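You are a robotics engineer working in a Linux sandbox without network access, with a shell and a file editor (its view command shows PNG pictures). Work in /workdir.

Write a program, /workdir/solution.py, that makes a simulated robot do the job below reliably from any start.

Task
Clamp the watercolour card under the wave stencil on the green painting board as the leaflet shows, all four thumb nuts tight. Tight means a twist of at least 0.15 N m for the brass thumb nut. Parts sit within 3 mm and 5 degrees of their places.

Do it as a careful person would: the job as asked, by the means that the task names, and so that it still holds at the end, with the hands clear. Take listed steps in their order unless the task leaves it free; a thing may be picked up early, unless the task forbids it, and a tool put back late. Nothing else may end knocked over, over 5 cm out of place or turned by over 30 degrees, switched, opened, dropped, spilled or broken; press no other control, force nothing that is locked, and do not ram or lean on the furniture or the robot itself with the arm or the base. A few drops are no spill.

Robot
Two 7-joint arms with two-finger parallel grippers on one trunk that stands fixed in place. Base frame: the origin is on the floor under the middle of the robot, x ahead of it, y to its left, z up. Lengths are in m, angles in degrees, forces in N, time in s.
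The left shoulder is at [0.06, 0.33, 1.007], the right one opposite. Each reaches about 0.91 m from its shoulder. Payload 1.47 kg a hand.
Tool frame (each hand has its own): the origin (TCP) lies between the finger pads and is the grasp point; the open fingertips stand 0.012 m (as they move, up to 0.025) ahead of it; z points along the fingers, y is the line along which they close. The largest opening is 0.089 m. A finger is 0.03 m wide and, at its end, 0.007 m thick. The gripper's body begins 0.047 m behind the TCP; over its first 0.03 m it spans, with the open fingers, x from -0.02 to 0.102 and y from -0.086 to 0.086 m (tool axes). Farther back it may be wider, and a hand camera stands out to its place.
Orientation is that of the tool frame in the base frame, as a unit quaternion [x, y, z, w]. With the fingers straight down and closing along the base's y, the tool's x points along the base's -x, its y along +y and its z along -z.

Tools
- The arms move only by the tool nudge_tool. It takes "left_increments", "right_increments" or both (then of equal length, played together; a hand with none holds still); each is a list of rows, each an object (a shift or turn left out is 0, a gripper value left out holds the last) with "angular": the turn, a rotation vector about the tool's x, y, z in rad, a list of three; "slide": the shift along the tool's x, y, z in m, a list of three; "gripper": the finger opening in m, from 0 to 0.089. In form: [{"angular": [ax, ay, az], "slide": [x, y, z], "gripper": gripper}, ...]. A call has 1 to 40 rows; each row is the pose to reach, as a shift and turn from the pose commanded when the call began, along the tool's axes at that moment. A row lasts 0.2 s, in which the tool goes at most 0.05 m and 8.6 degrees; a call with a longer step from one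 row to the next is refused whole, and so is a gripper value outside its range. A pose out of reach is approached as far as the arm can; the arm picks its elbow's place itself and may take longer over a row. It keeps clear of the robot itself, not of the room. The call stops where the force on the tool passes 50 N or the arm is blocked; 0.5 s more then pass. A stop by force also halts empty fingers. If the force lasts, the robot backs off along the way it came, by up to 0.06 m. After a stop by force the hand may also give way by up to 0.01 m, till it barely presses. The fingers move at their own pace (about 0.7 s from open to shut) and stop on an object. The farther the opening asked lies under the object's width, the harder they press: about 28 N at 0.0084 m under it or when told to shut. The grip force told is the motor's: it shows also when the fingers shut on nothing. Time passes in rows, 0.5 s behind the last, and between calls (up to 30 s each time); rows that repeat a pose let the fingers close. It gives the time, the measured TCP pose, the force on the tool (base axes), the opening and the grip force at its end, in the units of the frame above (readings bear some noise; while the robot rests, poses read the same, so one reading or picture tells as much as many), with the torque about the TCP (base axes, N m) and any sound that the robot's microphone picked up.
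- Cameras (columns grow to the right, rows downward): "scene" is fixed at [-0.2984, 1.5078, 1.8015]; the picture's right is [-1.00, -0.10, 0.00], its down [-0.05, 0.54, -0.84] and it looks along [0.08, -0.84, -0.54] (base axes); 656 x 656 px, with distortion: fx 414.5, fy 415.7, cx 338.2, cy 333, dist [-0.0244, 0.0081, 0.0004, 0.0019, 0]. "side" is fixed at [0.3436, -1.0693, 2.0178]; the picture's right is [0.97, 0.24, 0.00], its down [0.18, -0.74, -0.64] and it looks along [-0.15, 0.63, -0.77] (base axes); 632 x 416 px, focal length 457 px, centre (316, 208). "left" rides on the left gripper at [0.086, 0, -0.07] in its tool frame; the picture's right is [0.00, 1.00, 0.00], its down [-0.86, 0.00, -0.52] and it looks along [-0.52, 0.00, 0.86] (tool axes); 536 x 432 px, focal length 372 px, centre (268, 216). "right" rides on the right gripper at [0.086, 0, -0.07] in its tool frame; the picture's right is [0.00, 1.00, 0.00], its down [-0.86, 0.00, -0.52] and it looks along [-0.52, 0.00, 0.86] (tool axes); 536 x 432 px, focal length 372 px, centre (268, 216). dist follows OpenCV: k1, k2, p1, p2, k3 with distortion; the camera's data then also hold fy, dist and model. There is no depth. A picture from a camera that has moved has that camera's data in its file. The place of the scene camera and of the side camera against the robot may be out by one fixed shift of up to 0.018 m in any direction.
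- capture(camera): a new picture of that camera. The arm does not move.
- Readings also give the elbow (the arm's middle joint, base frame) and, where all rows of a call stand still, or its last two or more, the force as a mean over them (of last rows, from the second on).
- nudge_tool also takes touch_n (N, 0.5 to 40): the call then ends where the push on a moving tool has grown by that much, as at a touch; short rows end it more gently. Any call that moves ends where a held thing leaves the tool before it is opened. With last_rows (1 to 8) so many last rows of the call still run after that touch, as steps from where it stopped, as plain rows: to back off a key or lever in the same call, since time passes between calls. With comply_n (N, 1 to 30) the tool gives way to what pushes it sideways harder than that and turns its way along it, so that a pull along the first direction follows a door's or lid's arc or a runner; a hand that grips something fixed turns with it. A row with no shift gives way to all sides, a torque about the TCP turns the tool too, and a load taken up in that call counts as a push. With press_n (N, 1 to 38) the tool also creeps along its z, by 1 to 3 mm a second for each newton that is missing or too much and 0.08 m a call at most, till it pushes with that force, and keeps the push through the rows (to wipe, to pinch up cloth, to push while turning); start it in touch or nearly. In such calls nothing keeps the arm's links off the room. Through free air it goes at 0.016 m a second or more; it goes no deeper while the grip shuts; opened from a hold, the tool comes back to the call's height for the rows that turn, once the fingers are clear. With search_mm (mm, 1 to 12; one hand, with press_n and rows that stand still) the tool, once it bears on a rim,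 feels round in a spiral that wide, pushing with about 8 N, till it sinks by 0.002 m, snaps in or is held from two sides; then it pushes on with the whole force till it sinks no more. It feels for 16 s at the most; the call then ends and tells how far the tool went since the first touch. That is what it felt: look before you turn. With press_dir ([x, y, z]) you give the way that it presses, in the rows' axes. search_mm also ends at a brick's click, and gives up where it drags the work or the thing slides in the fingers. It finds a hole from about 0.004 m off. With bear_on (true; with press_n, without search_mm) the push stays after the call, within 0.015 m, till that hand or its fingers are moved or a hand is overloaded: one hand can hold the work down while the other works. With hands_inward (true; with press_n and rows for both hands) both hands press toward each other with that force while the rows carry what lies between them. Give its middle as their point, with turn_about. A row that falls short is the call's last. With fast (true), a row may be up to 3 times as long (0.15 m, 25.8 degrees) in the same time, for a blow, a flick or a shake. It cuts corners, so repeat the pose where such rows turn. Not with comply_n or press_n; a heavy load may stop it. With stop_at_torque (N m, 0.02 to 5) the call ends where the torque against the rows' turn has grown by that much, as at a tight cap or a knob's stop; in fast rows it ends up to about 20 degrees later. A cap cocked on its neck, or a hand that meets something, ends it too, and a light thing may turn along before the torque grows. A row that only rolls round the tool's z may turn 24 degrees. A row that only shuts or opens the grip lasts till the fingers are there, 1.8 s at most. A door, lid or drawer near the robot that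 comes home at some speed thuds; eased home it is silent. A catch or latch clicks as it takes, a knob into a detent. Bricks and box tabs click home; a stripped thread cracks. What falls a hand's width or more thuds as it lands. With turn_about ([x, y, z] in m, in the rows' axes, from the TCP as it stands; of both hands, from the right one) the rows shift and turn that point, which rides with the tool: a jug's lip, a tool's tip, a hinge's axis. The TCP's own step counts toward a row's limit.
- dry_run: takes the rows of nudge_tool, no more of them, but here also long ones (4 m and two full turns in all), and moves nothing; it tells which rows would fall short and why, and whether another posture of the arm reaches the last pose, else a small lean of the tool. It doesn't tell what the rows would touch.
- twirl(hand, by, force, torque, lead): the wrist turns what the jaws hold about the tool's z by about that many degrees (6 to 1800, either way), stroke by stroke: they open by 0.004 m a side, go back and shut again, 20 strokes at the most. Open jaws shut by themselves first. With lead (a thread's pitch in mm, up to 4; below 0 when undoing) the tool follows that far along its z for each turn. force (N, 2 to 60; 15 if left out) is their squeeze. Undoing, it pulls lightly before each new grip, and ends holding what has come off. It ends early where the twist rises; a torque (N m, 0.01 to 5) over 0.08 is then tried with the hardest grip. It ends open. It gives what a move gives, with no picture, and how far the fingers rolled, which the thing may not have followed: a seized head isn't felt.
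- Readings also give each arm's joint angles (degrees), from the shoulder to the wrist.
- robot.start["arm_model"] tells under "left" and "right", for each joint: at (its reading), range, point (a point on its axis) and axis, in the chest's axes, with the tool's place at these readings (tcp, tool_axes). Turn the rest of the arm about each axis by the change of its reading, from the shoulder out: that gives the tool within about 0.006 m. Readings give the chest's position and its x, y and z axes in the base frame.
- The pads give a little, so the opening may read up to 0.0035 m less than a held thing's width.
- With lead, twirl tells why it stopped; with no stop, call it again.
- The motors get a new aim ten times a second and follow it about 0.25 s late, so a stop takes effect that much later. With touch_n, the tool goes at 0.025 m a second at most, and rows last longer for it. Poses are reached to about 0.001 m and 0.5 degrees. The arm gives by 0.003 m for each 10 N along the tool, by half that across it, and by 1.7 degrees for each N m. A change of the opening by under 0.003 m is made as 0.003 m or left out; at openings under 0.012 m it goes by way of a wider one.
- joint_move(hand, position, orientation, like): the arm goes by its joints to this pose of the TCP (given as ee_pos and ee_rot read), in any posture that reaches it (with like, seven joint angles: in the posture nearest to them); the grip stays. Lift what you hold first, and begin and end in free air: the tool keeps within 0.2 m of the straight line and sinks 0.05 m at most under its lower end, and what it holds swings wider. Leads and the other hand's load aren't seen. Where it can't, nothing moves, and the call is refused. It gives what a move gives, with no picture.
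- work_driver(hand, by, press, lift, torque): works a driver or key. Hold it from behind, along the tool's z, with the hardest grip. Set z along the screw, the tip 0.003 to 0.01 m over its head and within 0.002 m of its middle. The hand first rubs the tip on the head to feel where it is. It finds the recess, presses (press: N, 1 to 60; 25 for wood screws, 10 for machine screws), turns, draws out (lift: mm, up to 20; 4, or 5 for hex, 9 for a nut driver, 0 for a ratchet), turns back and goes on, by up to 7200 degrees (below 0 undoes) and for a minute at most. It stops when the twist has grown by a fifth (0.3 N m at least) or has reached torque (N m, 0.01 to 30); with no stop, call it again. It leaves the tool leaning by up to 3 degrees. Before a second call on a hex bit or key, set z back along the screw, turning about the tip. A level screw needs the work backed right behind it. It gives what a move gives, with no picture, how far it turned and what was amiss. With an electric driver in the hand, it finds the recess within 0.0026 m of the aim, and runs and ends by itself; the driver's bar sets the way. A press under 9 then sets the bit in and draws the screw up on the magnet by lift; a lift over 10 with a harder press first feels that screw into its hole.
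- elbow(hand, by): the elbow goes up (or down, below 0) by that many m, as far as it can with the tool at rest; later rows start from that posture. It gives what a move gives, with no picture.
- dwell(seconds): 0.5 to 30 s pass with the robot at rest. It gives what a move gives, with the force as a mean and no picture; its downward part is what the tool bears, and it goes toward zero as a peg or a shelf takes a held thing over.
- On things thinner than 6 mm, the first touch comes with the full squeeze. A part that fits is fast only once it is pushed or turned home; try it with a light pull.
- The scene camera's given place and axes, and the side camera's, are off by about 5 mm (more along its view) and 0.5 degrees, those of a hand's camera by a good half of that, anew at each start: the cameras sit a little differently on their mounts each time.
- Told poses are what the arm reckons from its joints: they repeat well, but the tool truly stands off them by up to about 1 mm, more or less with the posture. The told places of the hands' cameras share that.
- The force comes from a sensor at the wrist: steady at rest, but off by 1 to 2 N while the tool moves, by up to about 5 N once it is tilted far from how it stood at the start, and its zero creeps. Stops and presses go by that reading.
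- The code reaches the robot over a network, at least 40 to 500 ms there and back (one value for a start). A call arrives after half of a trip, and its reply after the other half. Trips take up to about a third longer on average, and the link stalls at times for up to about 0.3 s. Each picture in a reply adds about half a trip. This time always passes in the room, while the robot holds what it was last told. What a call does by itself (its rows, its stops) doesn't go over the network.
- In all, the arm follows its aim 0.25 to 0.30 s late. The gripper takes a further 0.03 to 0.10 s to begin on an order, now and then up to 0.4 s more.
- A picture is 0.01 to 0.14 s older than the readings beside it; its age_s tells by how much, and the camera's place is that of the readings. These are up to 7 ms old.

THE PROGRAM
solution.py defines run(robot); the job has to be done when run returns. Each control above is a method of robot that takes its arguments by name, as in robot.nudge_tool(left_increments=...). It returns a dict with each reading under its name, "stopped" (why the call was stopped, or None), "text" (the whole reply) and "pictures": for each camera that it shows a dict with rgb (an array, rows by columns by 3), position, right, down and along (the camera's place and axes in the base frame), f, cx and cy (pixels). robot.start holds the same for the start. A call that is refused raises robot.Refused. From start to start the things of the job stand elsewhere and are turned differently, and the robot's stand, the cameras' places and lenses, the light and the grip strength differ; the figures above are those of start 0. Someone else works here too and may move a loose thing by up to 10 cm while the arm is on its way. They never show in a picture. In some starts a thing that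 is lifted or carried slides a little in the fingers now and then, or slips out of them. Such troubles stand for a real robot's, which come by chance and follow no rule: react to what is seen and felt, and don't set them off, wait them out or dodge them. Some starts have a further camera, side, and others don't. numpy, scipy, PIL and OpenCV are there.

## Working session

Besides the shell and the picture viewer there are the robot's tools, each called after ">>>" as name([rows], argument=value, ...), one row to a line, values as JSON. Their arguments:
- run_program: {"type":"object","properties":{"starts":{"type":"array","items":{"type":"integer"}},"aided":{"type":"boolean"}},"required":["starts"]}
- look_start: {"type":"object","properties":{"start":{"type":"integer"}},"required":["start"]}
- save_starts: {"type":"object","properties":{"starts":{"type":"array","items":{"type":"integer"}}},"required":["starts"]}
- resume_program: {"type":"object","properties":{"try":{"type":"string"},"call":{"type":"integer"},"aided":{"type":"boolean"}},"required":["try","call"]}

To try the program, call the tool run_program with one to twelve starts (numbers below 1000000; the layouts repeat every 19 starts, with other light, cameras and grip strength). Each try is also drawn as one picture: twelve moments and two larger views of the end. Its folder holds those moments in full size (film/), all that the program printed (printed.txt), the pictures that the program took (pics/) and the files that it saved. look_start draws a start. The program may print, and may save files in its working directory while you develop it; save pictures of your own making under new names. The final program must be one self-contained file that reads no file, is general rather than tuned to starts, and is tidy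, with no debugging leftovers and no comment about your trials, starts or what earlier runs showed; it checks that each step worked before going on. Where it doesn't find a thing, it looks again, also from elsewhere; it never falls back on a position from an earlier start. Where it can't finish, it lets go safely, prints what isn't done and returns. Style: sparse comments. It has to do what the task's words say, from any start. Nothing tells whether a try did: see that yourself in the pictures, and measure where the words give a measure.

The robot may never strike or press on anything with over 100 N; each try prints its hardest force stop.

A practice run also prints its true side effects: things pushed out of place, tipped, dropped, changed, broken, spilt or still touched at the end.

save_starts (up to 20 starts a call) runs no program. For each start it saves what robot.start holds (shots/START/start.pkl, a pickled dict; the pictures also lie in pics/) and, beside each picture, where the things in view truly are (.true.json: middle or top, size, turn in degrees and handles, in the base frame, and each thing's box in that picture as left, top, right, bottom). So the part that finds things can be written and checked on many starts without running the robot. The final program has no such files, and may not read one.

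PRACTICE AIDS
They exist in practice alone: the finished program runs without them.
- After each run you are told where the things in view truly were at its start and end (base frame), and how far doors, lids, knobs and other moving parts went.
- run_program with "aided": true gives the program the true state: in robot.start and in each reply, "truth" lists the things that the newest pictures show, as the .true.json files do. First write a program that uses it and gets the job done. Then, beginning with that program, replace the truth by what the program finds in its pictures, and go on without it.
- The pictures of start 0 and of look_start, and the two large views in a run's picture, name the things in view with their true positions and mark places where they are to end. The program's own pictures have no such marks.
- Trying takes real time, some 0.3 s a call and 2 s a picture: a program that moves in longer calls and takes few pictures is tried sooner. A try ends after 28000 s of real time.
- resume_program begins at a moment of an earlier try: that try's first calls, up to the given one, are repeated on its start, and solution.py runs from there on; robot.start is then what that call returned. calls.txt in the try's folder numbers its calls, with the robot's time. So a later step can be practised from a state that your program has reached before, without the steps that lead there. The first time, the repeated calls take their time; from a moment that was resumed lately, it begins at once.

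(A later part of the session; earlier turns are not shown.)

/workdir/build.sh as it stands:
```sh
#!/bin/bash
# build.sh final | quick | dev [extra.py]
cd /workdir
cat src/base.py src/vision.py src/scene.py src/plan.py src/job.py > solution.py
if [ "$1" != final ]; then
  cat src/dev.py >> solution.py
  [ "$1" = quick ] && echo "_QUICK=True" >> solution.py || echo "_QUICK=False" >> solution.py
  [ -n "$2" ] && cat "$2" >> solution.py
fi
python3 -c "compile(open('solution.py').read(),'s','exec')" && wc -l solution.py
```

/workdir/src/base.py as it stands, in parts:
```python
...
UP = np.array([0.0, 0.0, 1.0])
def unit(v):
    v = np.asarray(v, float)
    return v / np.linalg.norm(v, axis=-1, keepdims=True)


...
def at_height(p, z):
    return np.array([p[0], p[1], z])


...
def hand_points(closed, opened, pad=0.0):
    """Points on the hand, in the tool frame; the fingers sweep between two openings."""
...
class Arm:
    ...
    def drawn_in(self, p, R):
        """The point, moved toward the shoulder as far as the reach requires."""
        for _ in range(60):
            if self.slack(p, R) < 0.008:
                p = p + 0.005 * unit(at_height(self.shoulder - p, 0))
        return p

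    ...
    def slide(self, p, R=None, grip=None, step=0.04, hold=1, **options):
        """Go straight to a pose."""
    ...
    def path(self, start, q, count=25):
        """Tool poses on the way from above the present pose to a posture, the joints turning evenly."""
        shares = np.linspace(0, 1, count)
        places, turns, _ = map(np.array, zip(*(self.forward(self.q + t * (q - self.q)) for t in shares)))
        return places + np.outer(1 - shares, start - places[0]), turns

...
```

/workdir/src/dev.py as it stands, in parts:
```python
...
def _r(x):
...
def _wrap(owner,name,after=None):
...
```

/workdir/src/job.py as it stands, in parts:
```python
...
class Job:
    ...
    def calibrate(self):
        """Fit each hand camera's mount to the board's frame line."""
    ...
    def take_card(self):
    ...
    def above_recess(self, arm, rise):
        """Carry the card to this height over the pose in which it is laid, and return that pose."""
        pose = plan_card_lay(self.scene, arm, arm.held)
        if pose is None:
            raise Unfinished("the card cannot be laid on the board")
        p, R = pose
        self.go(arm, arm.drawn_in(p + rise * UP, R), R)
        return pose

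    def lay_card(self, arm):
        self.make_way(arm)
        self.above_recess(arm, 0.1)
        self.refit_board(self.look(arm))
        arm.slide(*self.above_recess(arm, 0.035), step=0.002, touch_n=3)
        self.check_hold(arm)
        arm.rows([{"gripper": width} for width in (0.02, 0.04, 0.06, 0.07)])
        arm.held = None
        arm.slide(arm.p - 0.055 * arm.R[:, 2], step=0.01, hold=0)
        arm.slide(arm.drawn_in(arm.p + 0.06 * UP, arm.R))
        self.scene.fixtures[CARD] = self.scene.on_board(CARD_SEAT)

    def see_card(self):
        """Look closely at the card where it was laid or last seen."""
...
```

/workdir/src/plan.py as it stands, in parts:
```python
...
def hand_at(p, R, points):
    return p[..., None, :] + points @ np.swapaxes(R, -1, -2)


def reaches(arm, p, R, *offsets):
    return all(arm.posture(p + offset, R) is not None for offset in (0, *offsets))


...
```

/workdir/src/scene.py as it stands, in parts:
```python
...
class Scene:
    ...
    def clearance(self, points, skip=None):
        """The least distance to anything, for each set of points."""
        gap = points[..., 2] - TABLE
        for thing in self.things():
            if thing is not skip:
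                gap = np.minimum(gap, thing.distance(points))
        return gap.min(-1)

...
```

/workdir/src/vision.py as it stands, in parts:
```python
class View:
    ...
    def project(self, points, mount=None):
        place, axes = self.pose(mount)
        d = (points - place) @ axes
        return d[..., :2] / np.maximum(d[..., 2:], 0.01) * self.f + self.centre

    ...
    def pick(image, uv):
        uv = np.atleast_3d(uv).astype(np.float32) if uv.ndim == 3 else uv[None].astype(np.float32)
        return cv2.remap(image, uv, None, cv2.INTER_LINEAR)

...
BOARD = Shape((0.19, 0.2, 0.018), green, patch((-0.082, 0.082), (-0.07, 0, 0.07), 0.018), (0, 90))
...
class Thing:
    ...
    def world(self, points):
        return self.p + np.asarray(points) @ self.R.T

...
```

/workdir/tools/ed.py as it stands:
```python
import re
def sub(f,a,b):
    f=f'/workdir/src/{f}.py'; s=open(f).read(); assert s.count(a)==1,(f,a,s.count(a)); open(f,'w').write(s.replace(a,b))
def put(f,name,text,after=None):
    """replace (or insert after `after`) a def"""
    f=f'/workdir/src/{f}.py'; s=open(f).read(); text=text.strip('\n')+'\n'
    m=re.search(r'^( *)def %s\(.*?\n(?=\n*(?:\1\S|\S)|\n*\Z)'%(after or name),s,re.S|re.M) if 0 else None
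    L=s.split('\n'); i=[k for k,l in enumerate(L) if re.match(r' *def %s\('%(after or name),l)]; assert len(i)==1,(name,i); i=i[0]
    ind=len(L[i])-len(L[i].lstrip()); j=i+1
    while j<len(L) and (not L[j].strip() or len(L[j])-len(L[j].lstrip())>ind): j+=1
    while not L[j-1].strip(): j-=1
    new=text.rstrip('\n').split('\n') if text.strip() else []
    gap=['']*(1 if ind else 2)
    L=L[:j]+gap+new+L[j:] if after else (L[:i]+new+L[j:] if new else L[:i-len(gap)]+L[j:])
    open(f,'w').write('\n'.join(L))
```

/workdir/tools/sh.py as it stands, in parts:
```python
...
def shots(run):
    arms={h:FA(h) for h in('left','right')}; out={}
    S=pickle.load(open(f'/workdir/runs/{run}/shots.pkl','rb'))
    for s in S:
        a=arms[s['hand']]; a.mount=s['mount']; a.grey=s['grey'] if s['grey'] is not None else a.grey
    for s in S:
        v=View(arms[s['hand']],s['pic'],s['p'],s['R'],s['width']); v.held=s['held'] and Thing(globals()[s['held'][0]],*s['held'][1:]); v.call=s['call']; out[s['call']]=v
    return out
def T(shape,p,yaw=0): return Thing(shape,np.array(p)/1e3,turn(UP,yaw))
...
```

>>> run_program(starts=[120,121,122,123,124,125,126,127,128,129,130,131])

```text
start 120: the program ran to its end; ended at 1480 s after 451 calls; force stops 0; side effects: none; picture: runs/036_start120/film.png
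truly, at the start (base frame, m): green painting board middle [0.591, 0.041, 0.759], turned -91.0 degrees; stiff watercolour card middle [0.674, 0.262, 0.806], turned 173.0 degrees; wave stencil middle [0.553, 0.277, 0.767], turned -97.0 degrees; clamp bar middle [0.497, -0.117, 0.749], turned -77.0 degrees; clamp bar middle [0.6, -0.201, 0.753], turned -90.0 degrees; brass thumb nut middle [0.485, -0.23, 0.747], turned -138.0 degrees; brass thumb nut middle [0.639, -0.102, 0.747], turned -124.0 degrees; brass thumb nut middle [0.644, -0.253, 0.755], turned -22.0 degrees; brass thumb nut middle [0.763, -0.169, 0.747], turned -62.0 degrees; stencil rest middle [0.581, 0.273, 0.754], turned -97.0 degrees; clamp board middle [0.6, -0.215, 0.744], turned -90.0 degrees
truly, at the end (base frame, m): green painting board middle [0.591, 0.04, 0.759], turned -91.0 degrees; stiff watercolour card middle [0.591, 0.041, 0.757], turned -91.0 degrees; wave stencil middle [0.591, 0.041, 0.769], turned -91.0 degrees; clamp bar middle [0.592, 0.109, 0.765], turned -91.0 degrees; clamp bar middle [0.59, -0.027, 0.765], turned -91.0 degrees; brass thumb nut middle [0.642, -0.028, 0.777], turned -170.0 degrees; brass thumb nut middle [0.644, 0.108, 0.777], turned -27.0 degrees; brass thumb nut middle [0.538, -0.027, 0.777], turned 15.0 degrees; brass thumb nut middle [0.54, 0.109, 0.777], turned 110.0 degrees; large red pan middle [0.697, -0.492, 0.748], turned -94.0 degrees; large green pan middle [0.697, -0.552, 0.748], turned -84.0 degrees

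start 121: the program ran to its end; ended at 1576 s after 479 calls; force stops 0; side effects: none; picture: runs/036_start121/film.png
truly, at the start (base frame, m): green painting board middle [0.684, -0.024, 0.759], turned 152.0 degrees; stiff watercolour card middle [0.794, 0.225, 0.806], turned 180.0 degrees; wave stencil middle [0.672, 0.225, 0.767], turned -90.0 degrees; clamp bar middle [0.757, -0.327, 0.753], turned 2.0 degrees; clamp bar middle [0.582, -0.367, 0.745], turned -180.0 degrees; brass thumb nut middle [0.657, -0.379, 0.751], turned -63.0 degrees; brass thumb nut middle [0.708, -0.293, 0.755], turned 163.0 degrees; brass thumb nut middle [0.586, -0.255, 0.747], turned -125.0 degrees; brass thumb nut middle [0.807, -0.208, 0.749], turned -24.0 degrees; clamp board middle [0.705, -0.281, 0.744], turned -88.0 degrees; stencil rest middle [0.7, 0.225, 0.754], turned -90.0 degrees
truly, at the end (base frame, m): green painting board middle [0.613, -0.055, 0.759], turned 152.0 degrees; stiff watercolour card middle [0.613, -0.055, 0.757], turned -28.0 degrees; wave stencil middle [0.612, -0.055, 0.769], turned -28.0 degrees; clamp bar middle [0.553, -0.024, 0.765], turned -28.0 degrees; clamp bar middle [0.673, -0.086, 0.765], turned 152.0 degrees; brass thumb nut middle [0.578, 0.023, 0.777], turned -161.0 degrees; brass thumb nut middle [0.698, -0.041, 0.777], turned 168.0 degrees; brass thumb nut middle [0.649, -0.133, 0.777], turned 43.0 degrees; brass thumb nut middle [0.529, -0.069, 0.777], turned 127.0 degrees

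start 122: the program ran to its end; ended at 1331 s after 367 calls; force stops 0; side effects: none; picture: runs/036_start122/film.png
truly, at the start (base frame, m): green painting board middle [0.512, 0.056, 0.759], turned 177.0 degrees; stiff watercolour card middle [0.694, 0.275, 0.806], turned -180.0 degrees; wave stencil middle [0.572, 0.275, 0.767], turned -90.0 degrees; clamp bar middle [0.6, -0.149, 0.753], turned -90.0 degrees; clamp bar middle [0.666, -0.248, 0.753], turned 180.0 degrees; brass thumb nut middle [0.483, -0.16, 0.747], turned -97.0 degrees; brass thumb nut middle [0.602, -0.314, 0.749], turned -15.0 degrees; brass thumb nut middle [0.505, -0.333, 0.747], turned 179.0 degrees; brass thumb nut middle [0.781, -0.236, 0.747], turned 2.0 degrees; stencil rest middle [0.6, 0.275, 0.754], turned -90.0 degrees; clamp board middle [0.6, -0.215, 0.744], turned -90.0 degrees
truly, at the end (base frame, m): green painting board middle [0.512, 0.056, 0.759], turned 177.0 degrees; stiff watercolour card middle [0.512, 0.056, 0.757], turned -3.0 degrees; wave stencil middle [0.513, 0.056, 0.769], turned -3.0 degrees; clamp bar middle [0.444, 0.059, 0.765], turned -3.0 degrees; clamp bar middle [0.579, 0.051, 0.765], turned 177.0 degrees; brass thumb nut middle [0.446, 0.111, 0.777], turned -129.0 degrees; brass thumb nut middle [0.577, 0.0, 0.777], turned 52.0 degrees; brass thumb nut middle [0.441, 0.007, 0.777], turned -114.0 degrees; brass thumb nut middle [0.582, 0.104, 0.777], turned 106.0 degrees; large red pan middle [0.697, -0.492, 0.748], turned -94.0 degrees; large green pan middle [0.697, -0.552, 0.748], turned -84.0 degrees

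start 123: the program ran to its end; ended at 1349 s after 373 calls; force stops 0; side effects: none; picture: runs/036_start123/film.png
truly, at the start (base frame, m): green painting board middle [0.549, 0.023, 0.759], turned -115.0 degrees; stiff watercolour card middle [0.677, 0.27, 0.806], turned 177.0 degrees; wave stencil middle [0.555, 0.277, 0.767], turned -93.0 degrees; clamp bar middle [0.6, -0.149, 0.753], turned -90.0 degrees; clamp bar middle [0.6, -0.201, 0.753], turned -90.0 degrees; brass thumb nut middle [0.542, -0.334, 0.747], turned -119.0 degrees; brass thumb nut middle [0.632, -0.331, 0.747], turned 72.0 degrees; brass thumb nut middle [0.499, -0.269, 0.751], turned 63.0 degrees; brass thumb nut middle [0.762, -0.149, 0.747], turned 4.0 degrees; stencil rest middle [0.583, 0.275, 0.754], turned -93.0 degrees; clamp board middle [0.6, -0.215, 0.744], turned -90.0 degrees
truly, at the end (base frame, m): green painting board middle [0.549, 0.022, 0.759], turned -115.0 degrees; stiff watercolour card middle [0.549, 0.022, 0.757], turned 65.0 degrees; wave stencil middle [0.549, 0.022, 0.769], turned -115.0 degrees; clamp bar middle [0.577, 0.084, 0.765], turned -115.0 degrees; clamp bar middle [0.52, -0.04, 0.765], turned -115.0 degrees; brass thumb nut middle [0.567, -0.062, 0.777], turned -72.0 degrees; brass thumb nut middle [0.473, -0.018, 0.777], turned 123.0 degrees; brass thumb nut middle [0.53, 0.105, 0.777], turned 65.0 degrees; brass thumb nut middle [0.624, 0.062, 0.777], turned 16.0 degrees

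start 124: the program ran to its end; ended at 1538 s after 422 calls; force stops 0; side effects: none; picture: runs/036_start124/film.png
truly, at the start (base frame, m): green painting board middle [0.611, 0.028, 0.759], turned 123.0 degrees; stiff watercolour card middle [0.686, 0.274, 0.806], turned 180.0 degrees; wave stencil middle [0.564, 0.275, 0.767], turned -90.0 degrees; clamp bar middle [0.587, -0.146, 0.753], turned -90.0 degrees; clamp bar middle [0.514, -0.195, 0.753], turned -88.0 degrees; brass thumb nut middle [0.499, -0.293, 0.755], turned 156.0 degrees; brass thumb nut middle [0.637, -0.197, 0.755], turned 63.0 degrees; brass thumb nut middle [0.666, -0.34, 0.747], turned 106.0 degrees; brass thumb nut middle [0.846, -0.253, 0.747], turned 17.0 degrees; clamp board middle [0.587, -0.212, 0.744], turned -90.0 degrees; stencil rest middle [0.592, 0.274, 0.754], turned -90.0 degrees; large blue pan middle [0.697, -0.432, 0.748], turned -88.0 degrees
truly, at the end (base frame, m): green painting board middle [0.603, 0.022, 0.759], turned 122.0 degrees; stiff watercolour card middle [0.604, 0.023, 0.757], turned -58.0 degrees; wave stencil middle [0.603, 0.021, 0.769], turned -58.0 degrees; clamp bar middle [0.568, 0.081, 0.765], turned 122.0 degrees; clamp bar middle [0.64, -0.035, 0.765], turned -58.0 degrees; brass thumb nut middle [0.684, -0.008, 0.777], turned 171.0 degrees; brass thumb nut middle [0.595, -0.063, 0.777], turned 62.0 degrees; brass thumb nut middle [0.612, 0.108, 0.777], turned -15.0 degrees; brass thumb nut middle [0.523, 0.053, 0.777], turned 22.0 degrees; large red pan middle [0.697, -0.492, 0.748], turned -94.0 degrees; large green pan middle [0.697, -0.552, 0.748], turned -84.0 degrees

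start 125: the program ran to its end; ended at 1371 s after 405 calls; force stops 0; side effects: none; picture: runs/036_start125/film.png
truly, at the start (base frame, m): green painting board middle [0.647, 0.122, 0.759], turned 90.0 degrees; stiff watercolour card middle [0.687, 0.366, 0.806], turned -172.0 degrees; wave stencil middle [0.566, 0.349, 0.767], turned -82.0 degrees; clamp bar middle [0.481, -0.119, 0.745], turned 174.0 degrees; clamp bar middle [0.631, -0.09, 0.753], turned -63.0 degrees; brass thumb nut middle [0.563, -0.229, 0.747], turned -25.0 degrees; brass thumb nut middle [0.658, -0.234, 0.747], turned 99.0 degrees; brass thumb nut middle [0.566, -0.171, 0.755], turned 118.0 degrees; brass thumb nut middle [0.746, -0.059, 0.747], turned -21.0 degrees; clamp board middle [0.609, -0.117, 0.744], turned -90.0 degrees; stencil rest middle [0.594, 0.353, 0.754], turned -82.0 degrees; large blue pan middle [0.697, -0.332, 0.748], turned -88.0 degrees
truly, at the end (base frame, m): green painting board middle [0.647, 0.122, 0.759], turned 90.0 degrees; stiff watercolour card middle [0.647, 0.122, 0.757], turned -90.0 degrees; wave stencil middle [0.647, 0.122, 0.769], turned -90.0 degrees; clamp bar middle [0.647, 0.19, 0.765], turned 90.0 degrees; clamp bar middle [0.646, 0.054, 0.765], turned -90.0 degrees; brass thumb nut middle [0.594, 0.054, 0.777], turned 51.0 degrees; brass thumb nut middle [0.699, 0.19, 0.777], turned 171.0 degrees; brass thumb nut middle [0.698, 0.054, 0.777], turned 108.0 degrees; brass thumb nut middle [0.595, 0.19, 0.777], turned 77.0 degrees; stencil rest middle [0.59, 0.352, 0.754], turned -81.0 degrees; large green pan middle [0.697, -0.452, 0.748], turned -84.0 degrees

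start 126: the program ran to its end; ended at 1431 s after 397 calls; force stops 0; side effects: none; picture: runs/036_start126/film.png
truly, at the start (base frame, m): green painting board middle [0.642, 0.032, 0.759], turned -84.0 degrees; stiff watercolour card middle [0.711, 0.255, 0.806], turned 175.0 degrees; wave stencil middle [0.59, 0.266, 0.767], turned -95.0 degrees; clamp bar middle [0.481, -0.135, 0.751], turned 99.0 degrees; clamp bar middle [0.652, -0.118, 0.751], turned 105.0 degrees; brass thumb nut middle [0.634, -0.225, 0.755], turned -177.0 degrees; brass thumb nut middle [0.623, -0.295, 0.755], turned -101.0 degrees; brass thumb nut middle [0.514, -0.333, 0.747], turned 22.0 degrees; brass thumb nut middle [0.75, -0.24, 0.747], turned 55.0 degrees; clamp board middle [0.6, -0.215, 0.744], turned -90.0 degrees; stencil rest middle [0.618, 0.263, 0.754], turned -95.0 degrees; large blue pan middle [0.697, -0.432, 0.748], turned -88.0 degrees; large red pan middle [0.697, -0.492, 0.748], turned -94.0 degrees; large pink pan middle [0.77, -0.432, 0.748], turned -84.0 degrees; large green pan middle [0.697, -0.552, 0.748], turned -84.0 degrees; large black pan middle [0.77, -0.492, 0.748], turned -87.0 degrees
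truly, at the end (base frame, m): green painting board middle [0.635, 0.033, 0.759], turned -85.0 degrees; stiff watercolour card middle [0.635, 0.033, 0.757], turned -85.0 degrees; wave stencil middle [0.634, 0.032, 0.769], turned -85.0 degrees; clamp bar middle [0.64, -0.035, 0.765], turned 95.0 degrees; clamp bar middle [0.629, 0.101, 0.765], turned 95.0 degrees; brass thumb nut middle [0.68, 0.105, 0.777], turned -63.0 degrees; brass thumb nut middle [0.59, -0.04, 0.777], turned -69.0 degrees; brass thumb nut middle [0.693, -0.03, 0.777], turned 86.0 degrees; brass thumb nut middle [0.577, 0.095, 0.777], turned -138.0 degrees; large red pan middle [0.697, -0.492, 0.748], turned -94.0 degrees; large green pan middle [0.697, -0.552, 0.748], turned -84.0 degrees

start 127: the program ran to its end; ended at 1285 s after 347 calls; force stops 0; side effects: none; picture: runs/036_start127/film.png
truly, at the start (base frame, m): green painting board middle [0.531, -0.005, 0.759], turned -76.0 degrees; stiff watercolour card middle [0.694, 0.225, 0.806], turned -180.0 degrees; wave stencil middle [0.572, 0.225, 0.767], turned -90.0 degrees; clamp bar middle [0.592, -0.177, 0.753], turned -61.0 degrees; clamp bar middle [0.481, -0.252, 0.751], turned 84.0 degrees; brass thumb nut middle [0.641, -0.333, 0.755], turned 69.0 degrees; brass thumb nut middle [0.558, -0.375, 0.747], turned 169.0 degrees; brass thumb nut middle [0.633, -0.384, 0.747], turned -121.0 degrees; brass thumb nut middle [0.714, -0.301, 0.747], turned 102.0 degrees; clamp board middle [0.6, -0.265, 0.744], turned -90.0 degrees; large blue pan middle [0.697, -0.482, 0.748], turned -88.0 degrees; stencil rest middle [0.6, 0.225, 0.754], turned -90.0 degrees; large red pan middle [0.697, -0.542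, 0.748], turned -94.0 degrees
truly, at the end (base frame, m): green painting board middle [0.53, -0.005, 0.759], turned -76.0 degrees; stiff watercolour card middle [0.531, -0.006, 0.757], turned -76.0 degrees; wave stencil middle [0.53, -0.006, 0.769], turned -75.0 degrees; clamp bar middle [0.514, 0.061, 0.765], turned -76.0 degrees; clamp bar middle [0.547, -0.071, 0.765], turned 104.0 degrees; brass thumb nut middle [0.496, -0.084, 0.777], turned 89.0 degrees; brass thumb nut middle [0.597, -0.058, 0.777], turned -146.0 degrees; brass thumb nut middle [0.564, 0.073, 0.777], turned -76.0 degrees; brass thumb nut middle [0.463, 0.048, 0.777], turned -81.0 degrees; large blue pan middle [0.697, -0.482, 0.748], turned -88.0 degrees; large red pan middle [0.697, -0.542, 0.748], turned -94.0 degrees

start 128: the program ran to its end; ended at 1329 s after 397 calls; force stops 0; side effects: none; picture: runs/036_start128/film.png
truly, at the start (base frame, m): green painting board middle [0.654, 0.038, 0.759], turned -96.0 degrees; stiff watercolour card middle [0.701, 0.276, 0.806], turned -179.0 degrees; wave stencil middle [0.579, 0.275, 0.767], turned -89.0 degrees; clamp bar middle [0.595, -0.177, 0.753], turned -93.0 degrees; clamp bar middle [0.501, -0.283, 0.753], turned -159.0 degrees; brass thumb nut middle [0.594, -0.328, 0.755], turned 126.0 degrees; brass thumb nut middle [0.59, -0.109, 0.747], turned 0.0 degrees; brass thumb nut middle [0.621, -0.276, 0.755], turned 60.0 degrees; brass thumb nut middle [0.691, -0.276, 0.751], turned 2.0 degrees; clamp board middle [0.591, -0.243, 0.744], turned -93.0 degrees; stencil rest middle [0.607, 0.275, 0.754], turned -89.0 degrees; large blue pan middle [0.697, -0.432, 0.748], turned -88.0 degrees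; large red pan middle [0.697, -0.492, 0.748], turned -94.0 degrees; large pink pan middle [0.77, -0.432, 0.748], turned -84.0 degrees; large black pan middle [0.77, -0.492, 0.748], turned -87.0 degrees; large green pan middle [0.697, -0.552, 0.748], turned -84.0 degrees
truly, at the end (base frame, m): green painting board middle [0.656, 0.037, 0.759], turned -96.0 degrees; stiff watercolour card middle [0.656, 0.037, 0.757], turned -96.0 degrees; wave stencil middle [0.656, 0.036, 0.769], turned -95.0 degrees; clamp bar middle [0.663, 0.104, 0.765], turned -96.0 degrees; clamp bar middle [0.649, -0.031, 0.765], turned -95.0 degrees; brass thumb nut middle [0.701, -0.036, 0.777], turned -90.0 degrees; brass thumb nut middle [0.714, 0.099, 0.777], turned 115.0 degrees; brass thumb nut middle [0.597, -0.026, 0.777], turned 85.0 degrees; brass thumb nut middle [0.611, 0.11, 0.777], turned 174.0 degrees; large red pan middle [0.697, -0.492, 0.748], turned -94.0 degrees; large green pan middle [0.697, -0.552, 0.748], turned -84.0 degrees

start 129: the program ran to its end; ended at 1677 s after 583 calls; force stops 0; side effects: none; picture: runs/036_start129/film.png
truly, at the start (base frame, m): green painting board middle [0.652, 0.026, 0.759], turned -85.0 degrees; stiff watercolour card middle [0.703, 0.252, 0.806], turned 173.0 degrees; wave stencil middle [0.582, 0.267, 0.767], turned -97.0 degrees; clamp bar middle [0.641, -0.33, 0.745], turned 93.0 degrees; clamp bar middle [0.494, -0.166, 0.751], turned 151.0 degrees; brass thumb nut middle [0.624, -0.268, 0.755], turned 74.0 degrees; brass thumb nut middle [0.665, -0.192, 0.755], turned 128.0 degrees; brass thumb nut middle [0.613, -0.119, 0.752], turned 1.0 degrees; brass thumb nut middle [0.739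, -0.163, 0.747], turned -138.0 degrees; stencil rest middle [0.61, 0.263, 0.754], turned -97.0 degrees; clamp board middle [0.6, -0.215, 0.744], turned -90.0 degrees
truly, at the end (base frame, m): green painting board middle [0.641, 0.018, 0.759], turned -85.0 degrees; stiff watercolour card middle [0.641, 0.02, 0.756], turned -84.0 degrees; wave stencil middle [0.64, 0.017, 0.769], turned -84.0 degrees; clamp bar middle [0.635, 0.086, 0.765], turned 95.0 degrees; clamp bar middle [0.647, -0.05, 0.765], turned 96.0 degrees; brass thumb nut middle [0.699, -0.045, 0.777], turned 106.0 degrees; brass thumb nut middle [0.596, -0.055, 0.777], turned -166.0 degrees; brass thumb nut middle [0.583, 0.081, 0.777], turned 111.0 degrees; brass thumb nut middle [0.686, 0.091, 0.777], turned -22.0 degrees; large red pan middle [0.697, -0.492, 0.748], turned -94.0 degrees; large green pan middle [0.697, -0.552, 0.748], turned -84.0 degrees

start 130: the program ran to its end; ended at 1932 s after 577 calls; force stops 0; side effects: none; picture: runs/036_start130/film.png
truly, at the start (base frame, m): green painting board middle [0.539, 0.029, 0.759], turned 5.0 degrees; stiff watercolour card middle [0.706, 0.261, 0.806], turned -180.0 degrees; wave stencil middle [0.584, 0.261, 0.767], turned -90.0 degrees; clamp bar middle [0.55, -0.209, 0.753], turned 2.0 degrees; clamp bar middle [0.668, -0.212, 0.753], turned -97.0 degrees; brass thumb nut middle [0.483, -0.17, 0.747], turned 131.0 degrees; brass thumb nut middle [0.616, -0.28, 0.755], turned 58.0 degrees; brass thumb nut middle [0.487, -0.234, 0.747], turned -100.0 degrees; brass thumb nut middle [0.706, -0.095, 0.747], turned 17.0 degrees; stencil rest middle [0.612, 0.261, 0.754], turned -90.0 degrees; clamp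 board middle [0.614, -0.223, 0.744], turned -88.0 degrees
truly, at the end (base frame, m): green painting board middle [0.538, 0.022, 0.759], turned 7.0 degrees; stiff watercolour card middle [0.538, 0.022, 0.757], turned 7.0 degrees; wave stencil middle [0.539, 0.023, 0.769], turned 7.0 degrees; clamp bar middle [0.607, 0.03, 0.765], turned 7.0 degrees; clamp bar middle [0.471, 0.014, 0.765], turned -173.0 degrees; brass thumb nut middle [0.6, 0.082, 0.777], turned 55.0 degrees; brass thumb nut middle [0.465, 0.066, 0.777], turned 100.0 degrees; brass thumb nut middle [0.477, -0.037, 0.777], turned -87.0 degrees; brass thumb nut middle [0.612, -0.022, 0.777], turned 54.0 degrees; large red pan middle [0.697, -0.492, 0.748], turned -94.0 degrees; large green pan middle [0.697, -0.552, 0.748], turned -84.0 degrees

start 131: the program ran to its end; ended at 1415 s after 446 calls; force stops 0; side effects: none; picture: runs/036_start131/film.png
truly, at the start (base frame, m): green painting board middle [0.662, 0.095, 0.759], turned 95.0 degrees; stiff watercolour card middle [0.717, 0.314, 0.806], turned -178.0 degrees; wave stencil middle [0.595, 0.311, 0.767], turned -88.0 degrees; clamp bar middle [0.538, -0.08, 0.749], turned -84.0 degrees; clamp bar middle [0.67, -0.263, 0.753], turned -84.0 degrees; brass thumb nut middle [0.553, -0.154, 0.755], turned -31.0 degrees; brass thumb nut middle [0.664, -0.202, 0.755], turned -159.0 degrees; brass thumb nut middle [0.486, -0.156, 0.747], turned -83.0 degrees; brass thumb nut middle [0.761, -0.198, 0.747], turned 98.0 degrees; clamp board middle [0.618, -0.178, 0.744], turned -90.0 degrees; large blue pan middle [0.697, -0.382, 0.748], turned -88.0 degrees; stencil rest middle [0.623, 0.312, 0.754], turned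 -88.0 degrees; large red pan middle [0.697, -0.442, 0.748], turned -94.0 degrees; large pink pan middle [0.77, -0.382, 0.748], turned -84.0 degrees; large green pan middle [0.697, -0.502, 0.748], turned -84.0 degrees; large black pan middle [0.77, -0.442, 0.748], turned -87.0 degrees
truly, at the end (base frame, m): green painting board middle [0.64, 0.105, 0.759], turned 95.0 degrees; stiff watercolour card middle [0.64, 0.104, 0.757], turned -85.0 degrees; wave stencil middle [0.639, 0.106, 0.769], turned -85.0 degrees; clamp bar middle [0.633, 0.173, 0.765], turned -85.0 degrees; clamp bar middle [0.645, 0.036, 0.765], turned -85.0 degrees; brass thumb nut middle [0.594, 0.032, 0.777], turned 126.0 degrees; brass thumb nut middle [0.686, 0.177, 0.777], turned -18.0 degrees; brass thumb nut middle [0.698, 0.042, 0.777], turned -55.0 degrees; brass thumb nut middle [0.582, 0.168, 0.777], turned -143.0 degrees; large green pan middle [0.697, -0.502, 0.748], turned -84.0 degrees; large red pan middle [0.697, -0.442, 0.748], turned -94.0 degrees
```

```bash
cd /workdir; tools/sm 036 24; cat runs/036_*/printed.txt | sort | uniq -c | head; for d in runs/036_*; do grep "twirl" $d/log.txt | tail -4 | sed "s/.*'fingers rolled': \([-0-9.]*\).*'stopped': '\(.\{0,12\}\).*/\1/" | tr '\n' ' '; echo -n '| '; done
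```

```text
== 036_start120 end 1480.2 cpu 87.148911795 
270:note_hold 282:!refit_part 282:!pick_up 282:!fit_part 282:survey 417:drag 902:set_down 1147:set_down 
== 036_start121 end 1575.7 cpu 104.217449636 
164:draw_rest 174:survey 326:drag 428:plan_drag 987:set_down 1222:set_down 
== 036_start122 end 1330.7 cpu 55.459936463 
207:drag 1002:set_down 
== 036_start123 end 1348.7 cpu 54.367894265 
773:set_down 1014:set_down 
== 036_start124 end 1537.3 cpu 62.035804352 
291:plan_drag 860:note_hold 868:!refit_part 868:!pick_up 868:!fit_part 868:survey 1185:set_down 
== 036_start125 end 1370.8 cpu 67.955122617 
317:set_down 787:set_down 1043:set_down 
== 036_start126 end 1430.5 cpu 50.326278205 
850:set_down 1070:plan_drag 
== 036_start127 end 1285.3 cpu 46.258457969000 
247:search 
== 036_start128 end 1328.8 cpu 56.482149712 
195:drag 1006:set_down 
== 036_start129 end 1676.7 cpu 77.876539839 
195:drag 234:drag 273:drag 312:drag 349:drag 386:drag 409:survey 488:drag 524:drag 605:plan_drag 1108:set_down 1359:set_down 
== 036_start130 end 1931.4 cpu 146.98225822199 
358:search 399:SLIP 399:!pick_up 399:!fit_part 399:survey 566:SLIP 566:SLIP 566:!line_up 566:!fit_part 566:survey 683:SLIP 683:!pick_up 683:!fit_part 683:survey 1376:!fit_part 1376:survey 1482:SLIP 1482:!pick_up 1482:!fit_part 1482:survey 
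== 036_start131 end 1414.9 cpu 76.970766217 
228:plan_drag 333:drag 395:set_down 855:set_down 1095:set_down 
21.0 21.0 1.0 20.0 | 10.0 17.0 28.0 17.0 | 10.0 1.0 0.0 21.0 | 1.0 1.0 1.0 36.0 | 1.0 11.0 1.0 29.0 | 20.0 1.0 1.0 36.0 | 17.0 35.0 17.0 17.0 | 44.0 21.0 22.0 17.0 | 17.0 21.0 15.0 28.0 | 1.0 0.0 10.0 1.0 | 21.0 20.0 21.0 1.0 | 1.0 1.0 11.0 37.0 | 
```

```bash
cd /workdir && tools/lg 036_start129 120 600 150 | grep -v "^ <[NBRLP]" | head -70; cat tools/t23* | head -30
```

```text
156#75 = rows [touch_n] left [697.7 253. 839.7] R(y83 t0) F[ 0.1 -0.1 0.2] w39.7 J3 10 J7 -86 
161#78 > lay_card (left)
166#81 = refit_board <BOARD [650.2 27.5 740. ] y95.3 t0.0 s0.70>
174#85 = rows [touch_n] left [649.1 40.6 815.5] R(y-175 t48) F[ 1.9 -0.2 1.3] w1.9 J3 19 J7 -24 
195#97 = refit_board <BOARD [649.9 27.1 740. ] y95.2 t0.0 s0.87>
195#97 = see_card <CARD [649. 30.4 755.2] y95.5 t1.0 s0.83>
195#97 > drag (<CARD [649. 30.4 755.2] y95.5 t1.0 s0.83> [ 0.9 -3.4 -16.2] 0.2837 3)
210#104 = rows [touch_n] left [649.8 30.2 781.8] R(y-147 t0) F[ 0.1 -0.4 0.8] w0.0 J3 -25 J7 48 r11 TOUCH
216#105 = rows [press_n] left [650.4 28.5 781.9] R(y-147 t0) F[-0.4 1.3 3.1] w0.0 J3 -25 J7 48 
234#117 = refit_board <BOARD [650.1 27.1 740. ] y95.3 t0.0 s0.85>
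234#117 = see_card <CARD [649.3 30.3 755.5] y95.3 t0.9 s0.83>
234#117 > drag (<CARD [649.3 30.3 755.5] y95.3 t0.9 s0.83> [ 0.8 -3.2 -16.5] 0.0581 6)
249#124 = rows [touch_n] left [649.1 30.4 782. ] R(y-147 t0) F[ 0. -0.2 1.1] w0.0 J3 -13 J7 54 r12 TOUCH
256#125 = rows [press_n] left [650.8 28.5 781.8] R(y-147 t0) F[-0.5 1.3 5.7] w0.0 J3 -13 J7 54 
273#137 = refit_board <BOARD [650. 27.2 740. ] y95.3 t0.0 s0.88>
273#137 = see_card <CARD [649.5 30.4 755.6] y95.4 t1.1 s0.83>
273#137 > drag (<CARD [649.5 30.4 755.6] y95.4 t1.1 s0.83> [ 0.5 -3.3 -16.6] 0.1245 9)
287#144 = rows [touch_n] left [649.4 30. 781.8] R(y-147 t0) F[ 0.2 -0.2 0.6] w0.0 J3 -14 J7 54 r10 TOUCH
294#145 = rows [press_n] left [651.4 28.8 781.5] R(y-147 t0) F[-2.5 3.1 8.9] w0.0 J3 -14 J7 53 
312#157 = refit_board <BOARD [650. 27.1 740. ] y95.3 t0.0 s0.86>
312#157 = see_card <CARD [649.6 30.2 755.4] y95.5 t1.1 s0.84>
312#157 > drag (<CARD [649.6 30.2 755.4] y95.5 t1.1 s0.84> [ 0.4 -3.1 -16.4] 0.2355 12)
326#164 = rows [touch_n] left [650. 29.9 782.1] R(y-147 t0) F[ 0.1 -0.3 0.8] w0.0 J3 -6 J7 57 r12 TOUCH
333#165 = rows [press_n] left [652.4 28.2 781.5] R(y-147 t0) F[-4.9 3.9 11.8] w0.0 J3 -6 J7 57 
349#176 = refit_board <BOARD [650. 27. 740.] y95.2 t0.0 s0.88>
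349#176 = see_card <CARD [650. 29.9 755.8] y95.6 t0.6 s0.84>
349#176 > drag (<CARD [650. 29.9 755.8] y95.6 t0.6 s0.84> [ -0.1 -2.9 -16.8] 0.3744 12)
363#183 = rows [touch_n] left [650.2 30. 782.1] R(y-147 t0) F[-0.4 -0.1 1.3] w0.0 J3 -7 J7 56 r10 TOUCH
370#184 = rows [press_n] left [651.4 28.8 781.6] R(y-147 t0) F[-4.2 4.2 12.1] w0.0 J3 -7 J7 56 
386#195 = refit_board <BOARD [650.3 26.8 740. ] y95.2 t0.0 s0.87>
386#195 = see_card <CARD [650.3 29.3 755.6] y95.5 t0.3 s0.84>
386#195 > drag (<CARD [650.3 29.3 755.6] y95.5 t0.3 s0.84> [ -0. -2.5 -16.6] 0.2979 12)
400#202 = rows [touch_n] left [650.1 29.4 781.9] R(y-147 t0) F[-0.5 -0.1 1.2] w0.0 J3 -8 J7 56 r10 TOUCH
407#203 = rows [press_n] left [651.5 28.3 781.5] R(y-147 t0) F[-5.7 4.9 13.2] w0.0 J3 -8 J7 56 
409#205 > survey ()
460#241 = take_stock <LEAFLET [841.1 34. 740. ] y-107.5 t63.0 s0.00>
 <CARD [651.2 28.6 754.5] y95.4 t0.6 s0.75>
 <STENCIL [580.5 267.4 755.9] y82.9 t0.3 s0.77>
488#249 = refit_board <BOARD [650.2 26.8 740. ] y95.2 t0.0 s0.87>
488#249 = see_card <CARD [650.4 29.1 755.6] y95.4 t0.4 s0.85>
488#249 > drag (<CARD [650.4 29.1 755.6] y95.4 t0.4 s0.85> [ -0.2 -2.4 -16.6] 0.2242 3)
502#256 = rows [touch_n] left [650.3 29.5 781.7] R(y-147 t0) F[-0.4 -0.4 0.9] w0.0 J3 -0 J7 60 r11 TOUCH
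509#257 = rows [press_n] left [650.4 28.5 782.1] R(y-147 t0) F[-0.4 1.3 3.4] w0.0 J3 -1 J7 60 
524#267 = refit_board <BOARD [650.3 26.9 740. ] y95.2 t0.0 s0.88>
524#267 = see_card <CARD [650.4 29.5 755.7] y95.5 t0.7 s0.84>
524#267 > drag (<CARD [650.4 29.5 755.7] y95.5 t0.7 s0.84> [ -0.1 -2.6 -16.7] 0.2415 6)
539#274 = rows [touch_n] left [651. 28.9 782.4] R(y-147 t0) F[-0.4 -0.2 1. ] w0.0 J3 -16 J7 53 r11 TOUCH
546#275 = rows [press_n] left [652. 27.9 781.8] R(y-147 t0) F[-2.3 2.4 6.5] w0.0 J3 -16 J7 53 
564#287 = refit_board <BOARD [650. 27. 740.] y95.2 t0.0 s0.88>
564#287 = see_card <CARD [650.3 29.2 755.7] y95.4 t0.8 s0.86>
564#287 > fit_part (<STENCIL [ 0. 0. 18.] y0.0 t0.0 s0.00>)
564#287 > pick_up (<STENCIL [580.5 267.4 755.9] y82.9 t0.3 s0.77> <STENCIL [ 0. 0. 18.] y0.0 t0.0 s0.00>)
570#292 = refit_part <STENCIL [579.4 267.6 755.3] y83.0 t0.4 s0.81> 0.81
578#294 = rows [touch_n] left [579.1 267.3 785. ] R(y53 t1) F[-0.3 -0.2 0.6] w33.9 J3 7 J7 -117 
579#295 = note_hold True <STENCIL [-0.6 -0. 29.9] y150.3 t179.8 s0.81> w16.0
581#297 = refit_held <STENCIL [-0.7 1.5 29.7] y150.3 t179.2 s0.63> pitch -0.6
585#300 = refit_held <STENCIL [-0.9 1.6 29. ] y150.2 t179.6 s0.70> pitch 0.2
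587#302 = line_up ([651.3 25.5 787. ] R(y65 t0)) left [651.7 26.1 810.1] R(y66 t0) F[-0.2 -0.3 0.1] w16.0 J3 7 J7 -84 
587#302 > lower_over_studs (left <STENCIL [ 0. 0. 18.] y0.0 t0.0 s0.00> [651.3 25.5 787. ] R(y65 t0))
593#303 = rows [touch_n] left [650.8 25.3 787.7] R(y66 t1) F[-0.2 -0.6 1. ] w16.0 J3 7 J7 -84 r27 TOUCH
import sys,glob,re; sys.path.insert(0,'/workdir/tools')
from sh import *
P=r'<%s \[(.*?)\] y(\S+) t(\S+) s([\d.]+)'
def g(m): return np.array(list(map(float,m[1].split()))),float(m[2]),float(m[3]),float(m[4])
for d in sorted(sum((glob.glob('/workdir/runs/%s*'%k) for k in sys.argv[1:]),[])):
    L=open(d+'/log.txt').read()
    if 'see_card' not in L: continue
    j=L.index('see_card'); i=L.rindex('> lay_card',0,j); seg=L[i:j+80]
    B=[g(m) for m in re.finditer(P%'BOARD',seg)]; c=g(re.search(P%'CARD',seg)); t=re.search(r'touch_n.\] (\w+) \[(.*?)\] R\(y(\S+) t(\d+)\) F\[(.*?)\].*J7 \S+ (.{0,18})',seg)
    if not t: continue
    hand=np.array(list(map(float,t[2].split()))); b=B[-1]; R=turn(UP,b[1]); way=-np.sign(((hand-b[0])@R)[0]); f=lambda v:((v@R)[:2]*way).round(1)
    print(d[-12:],'fit err',f(B[0][0]-b[0]),'card',f(c[0]-b[0]),'z%.1f t%.1f'%(c[0][2],c[2]),'hand %.1f z%.1f'%(f(hand-b[0])[0],hand[2]),'t'+t[4],t[6][:4],'drags',L.count('> drag (<CARD'))
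```

```bash
cd /workdir && python3 tools/t23* 031 032 036 2>&1 | cut -c1-130; cat > /tmp/c.py <<'E'
import sys,json; sys.path.insert(0,'/workdir/tools')
from sh import *
ims=[]
for run,cs,bs in (('036_start129',(97,),(649.9,27.1,95.2)),('036_start129',(287,),(650,27,95.2))):
    S=shots(run); bb=T(BOARD,[bs[0],bs[1],740],bs[2]); k=cs[0]
    ks=sorted(q for q in S if q<=k)[-2:]
    for q in ks:
        v=S[q]
        g=np.dstack([*np.meshgrid(np.linspace(-.08,.08,400),np.linspace(.1,-.1,500)),np.full((500,400),.018)])
        ims.append(v.pick(v.rgb,v.project(bb.world(g)))[...,::-1].astype(np.uint8))
cv2.imwrite('view/a.png',np.hstack(ims))
E
python3 /tmp/c.py
```

```text
031_start100 fit err [-0.7  0.4] card [-0.1 -0.1] z755.7 t0.4 hand -14.3 z815.4 t48   drags 0
031_start101 fit err [-0.8 -0.1] card [-0.3  0.2] z755.7 t0.3 hand -14.6 z815.6 t48   drags 0
031_start103 fit err [-0.7  0.2] card [-3.5 -0.2] z756.8 t1.2 hand -14.5 z815.4 t48   drags 1
031_start104 fit err [ 0.4 -0. ] card [-0.  -0.4] z755.7 t0.5 hand -13.0 z818.3 t48 stop drags 0
031_start105 fit err [-1.3 -8.2] card [ 5.1 -9.3] z758.3 t1.4 hand -15.0 z826.7 t48 stop drags 1
031_start106 fit err [-0.8 -0.2] card [-0.7 -0. ] z756.5 t0.7 hand -13.4 z815.7 t48   drags 0
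031_start108 fit err [-0.3  5.6] card [-1.2 -0.8] z757.5 t1.2 hand -13.4 z817.1 t48 stop drags 1
031_start109 fit err [-0.5  1.4] card [-0.6  0.6] z755.8 t0.7 hand -14.5 z822.7 t48 stop drags 0
031_start110 fit err [-0.1  4.1] card [0.9 5.5] z757.6 t1.0 hand -14.0 z816.5 t48   drags 1
031_start111 fit err [-0.4  0. ] card [-0.1 -0.5] z755.7 t0.2 hand -13.3 z815.5 t48   drags 0
032_start102 fit err [-2.  -1.7] card [-3.6 -0.5] z755.6 t0.7 hand -15.5 z814.9 t48   drags 20
032_start104 fit err [ 0.4 -0.4] card [-0.2  0.2] z755.7 t0.5 hand -13.8 z820.6 t48 stop drags 0
032_start107 fit err [0.6 0. ] card [0.1 0.1] z756.4 t0.3 hand -13.1 z816.6 t48 stop drags 0
032_start108 fit err [-0.3 -0.7] card [-0.2  0.1] z756.3 t0.2 hand -13.4 z815.8 t48   drags 0
032_start112 fit err [-0.6 -0.2] card [0.4 0.1] z756.1 t0.2 hand -13.9 z816.3 t48   drags 0
032_start113 fit err [-0.6  0.8] card [-0.5 -0.5] z755.9 t0.4 hand -14.2 z815.7 t48   drags 0
032_start114 fit err [-0.8  0.4] card [-0.4 -0.3] z756.1 t0.0 hand -13.9 z815.5 t48   drags 0
032_start115 fit err [-1.7  0.5] card [-0.  -0.1] z756.3 t0.0 hand -15.2 z815.9 t48   drags 0
032_start116 fit err [-0.1 -0. ] card [-5.2  0.2] z757.1 t1.4 hand -13.9 z815.2 t48   drags 1
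032_start117 fit err [ 0.6 -1.4] card [-1.1  0.1] z755.3 t0.8 hand -13.6 z816.1 t48   drags 0
032_start118 fit err [-0.7  0.6] card [ 0.1 -0.6] z756.3 t0.2 hand -14.1 z815.7 t48 stop drags 0
032_start119 fit err [-2.6 -0.5] card [-0.1  0.2] z756.4 t0.1 hand -16.0 z815.8 t48   drags 0
036_start120 fit err [-0.4 -0.7] card [-0.4 -0.3] z755.6 t0.4 hand -13.4 z816.0 t48   drags 0
036_start121 fit err [-2.4 -1.7] card [-1.8 -1.4] z758.3 t0.7 hand -15.8 z816.1 t48   drags 1
036_start122 fit err [-0.5 -1.1] card [-1.9 -0.1] z755.1 t1.0 hand -14.1 z815.1 t48   drags 1
036_start123 fit err [-0.6  0.7] card [0.  0.1] z755.7 t0.3 hand -14.3 z815.8 t48   drags 0
036_start124 fit err [-0.6 -0.2] card [-0.2 -0.1] z755.9 t0.3 hand -13.7 z815.8 t48   drags 0
036_start125 fit err [-0.7  0.5] card [-0.   0.4] z756.1 t0.2 hand -14.5 z815.1 t48   drags 0
036_start126 fit err [-0.7  0.9] card [0.1 0.2] z755.8 t0.3 hand -14.8 z816.6 t48   drags 0
036_start127 fit err [-1.7 -1.8] card [0.1 0.3] z755.8 t0.2 hand -14.8 z815.5 t49   drags 0
036_start128 fit err [-0.1  0.5] card [-2.3 -0.3] z756.9 t0.7 hand -14.4 z816.3 t48   drags 1
036_start129 fit err [-0.4  0.3] card [-3.4 -0.6] z755.2 t1.0 hand -13.5 z815.5 t48   drags 8
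036_start130 fit err [-0.3 -0.2] card [-0.5  0. ] z755.7 t0.1 hand -14.6 z818.5 t49 stop drags 0
036_start131 fit err [-0.4 -0.2] card [ 0.  -0.6] z755.9 t0.1 hand -13.5 z815.6 t48   drags 0
```

View /workdir/view/a.png

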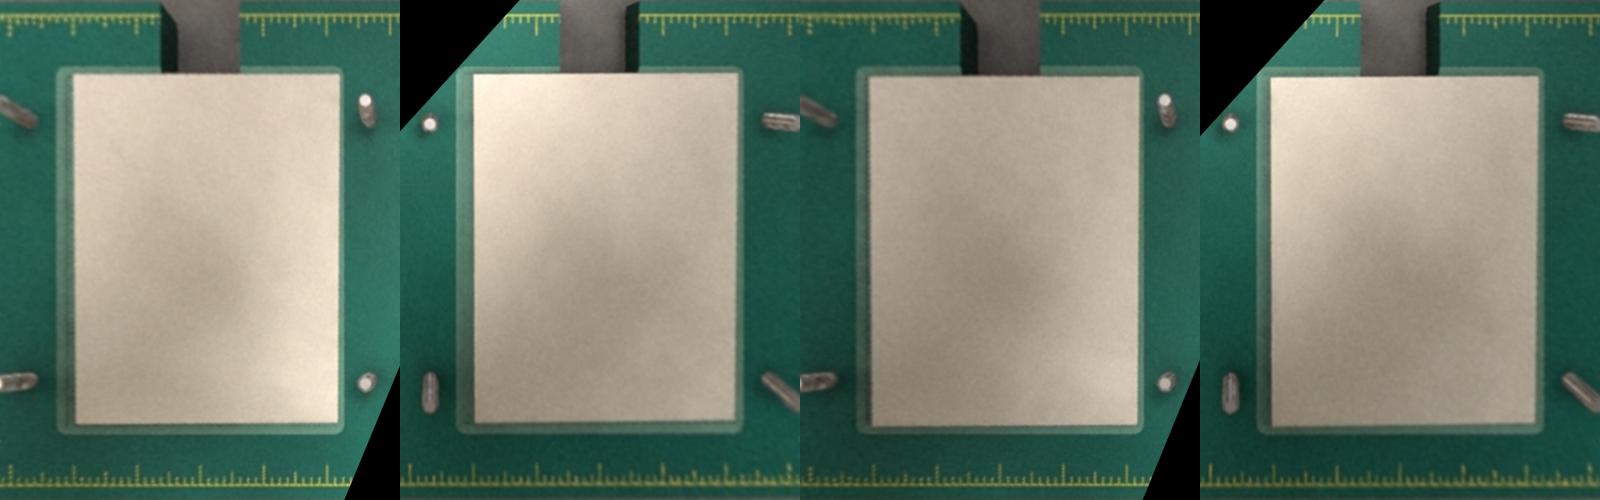

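```bash
cd /workdir && cp -r src /tmp/src_036 && python3 - <<'E'
import sys; sys.path.insert(0,'tools')
from ed import *
put('plan','plan_card_release','''
def plan_card_release(scene, arm):
    """The lowest place to back off to, so that the card's near edge slides down the lower finger."""
    for rise in (-0.01, -0.005, 0, 0.01, 0.02, 0.036):
        p = arm.p + 0.042 * unit(at_height(-arm.R[:, 2], 0)) + rise * UP
        gaps = scene.clearance(hand_at(np.linspace(arm.p, p, 6), arm.R, hand_points(0.07, 0.07)))
        if gaps.min() > min(0.003, gaps[0] - 0.001) and reaches(arm, p, arm.R):
            break
    return p
''',after='plan_card_lay')
sub('job','''        arm.slide(arm.p - 0.055 * arm.R[:, 2], step=0.01, hold=0)
        arm.slide(arm.drawn_in(arm.p + 0.06 * UP, arm.R))
''','''        arm.slide(plan_card_release(self.scene, arm), step=0.004)
        arm.slide(arm.drawn_in(arm.p - 0.02 * arm.R[:, 2] + 0.08 * UP, arm.R))
''')
E
cat > src/exp10.py <<'E'
_wrap(None,'plan_card_release',lambda r,s,a:_r(r-a.p))
def _EXP(j):
    j.calibrate()
    arm=j.take_card() if True else None
    j.lay_card(arm); j.see_card()
E
./build.sh dev src/exp10.py; cat src/exp8.py
```

```text
1903 solution.py
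def _EXP(j):
    j.step(j.fit_card)
```

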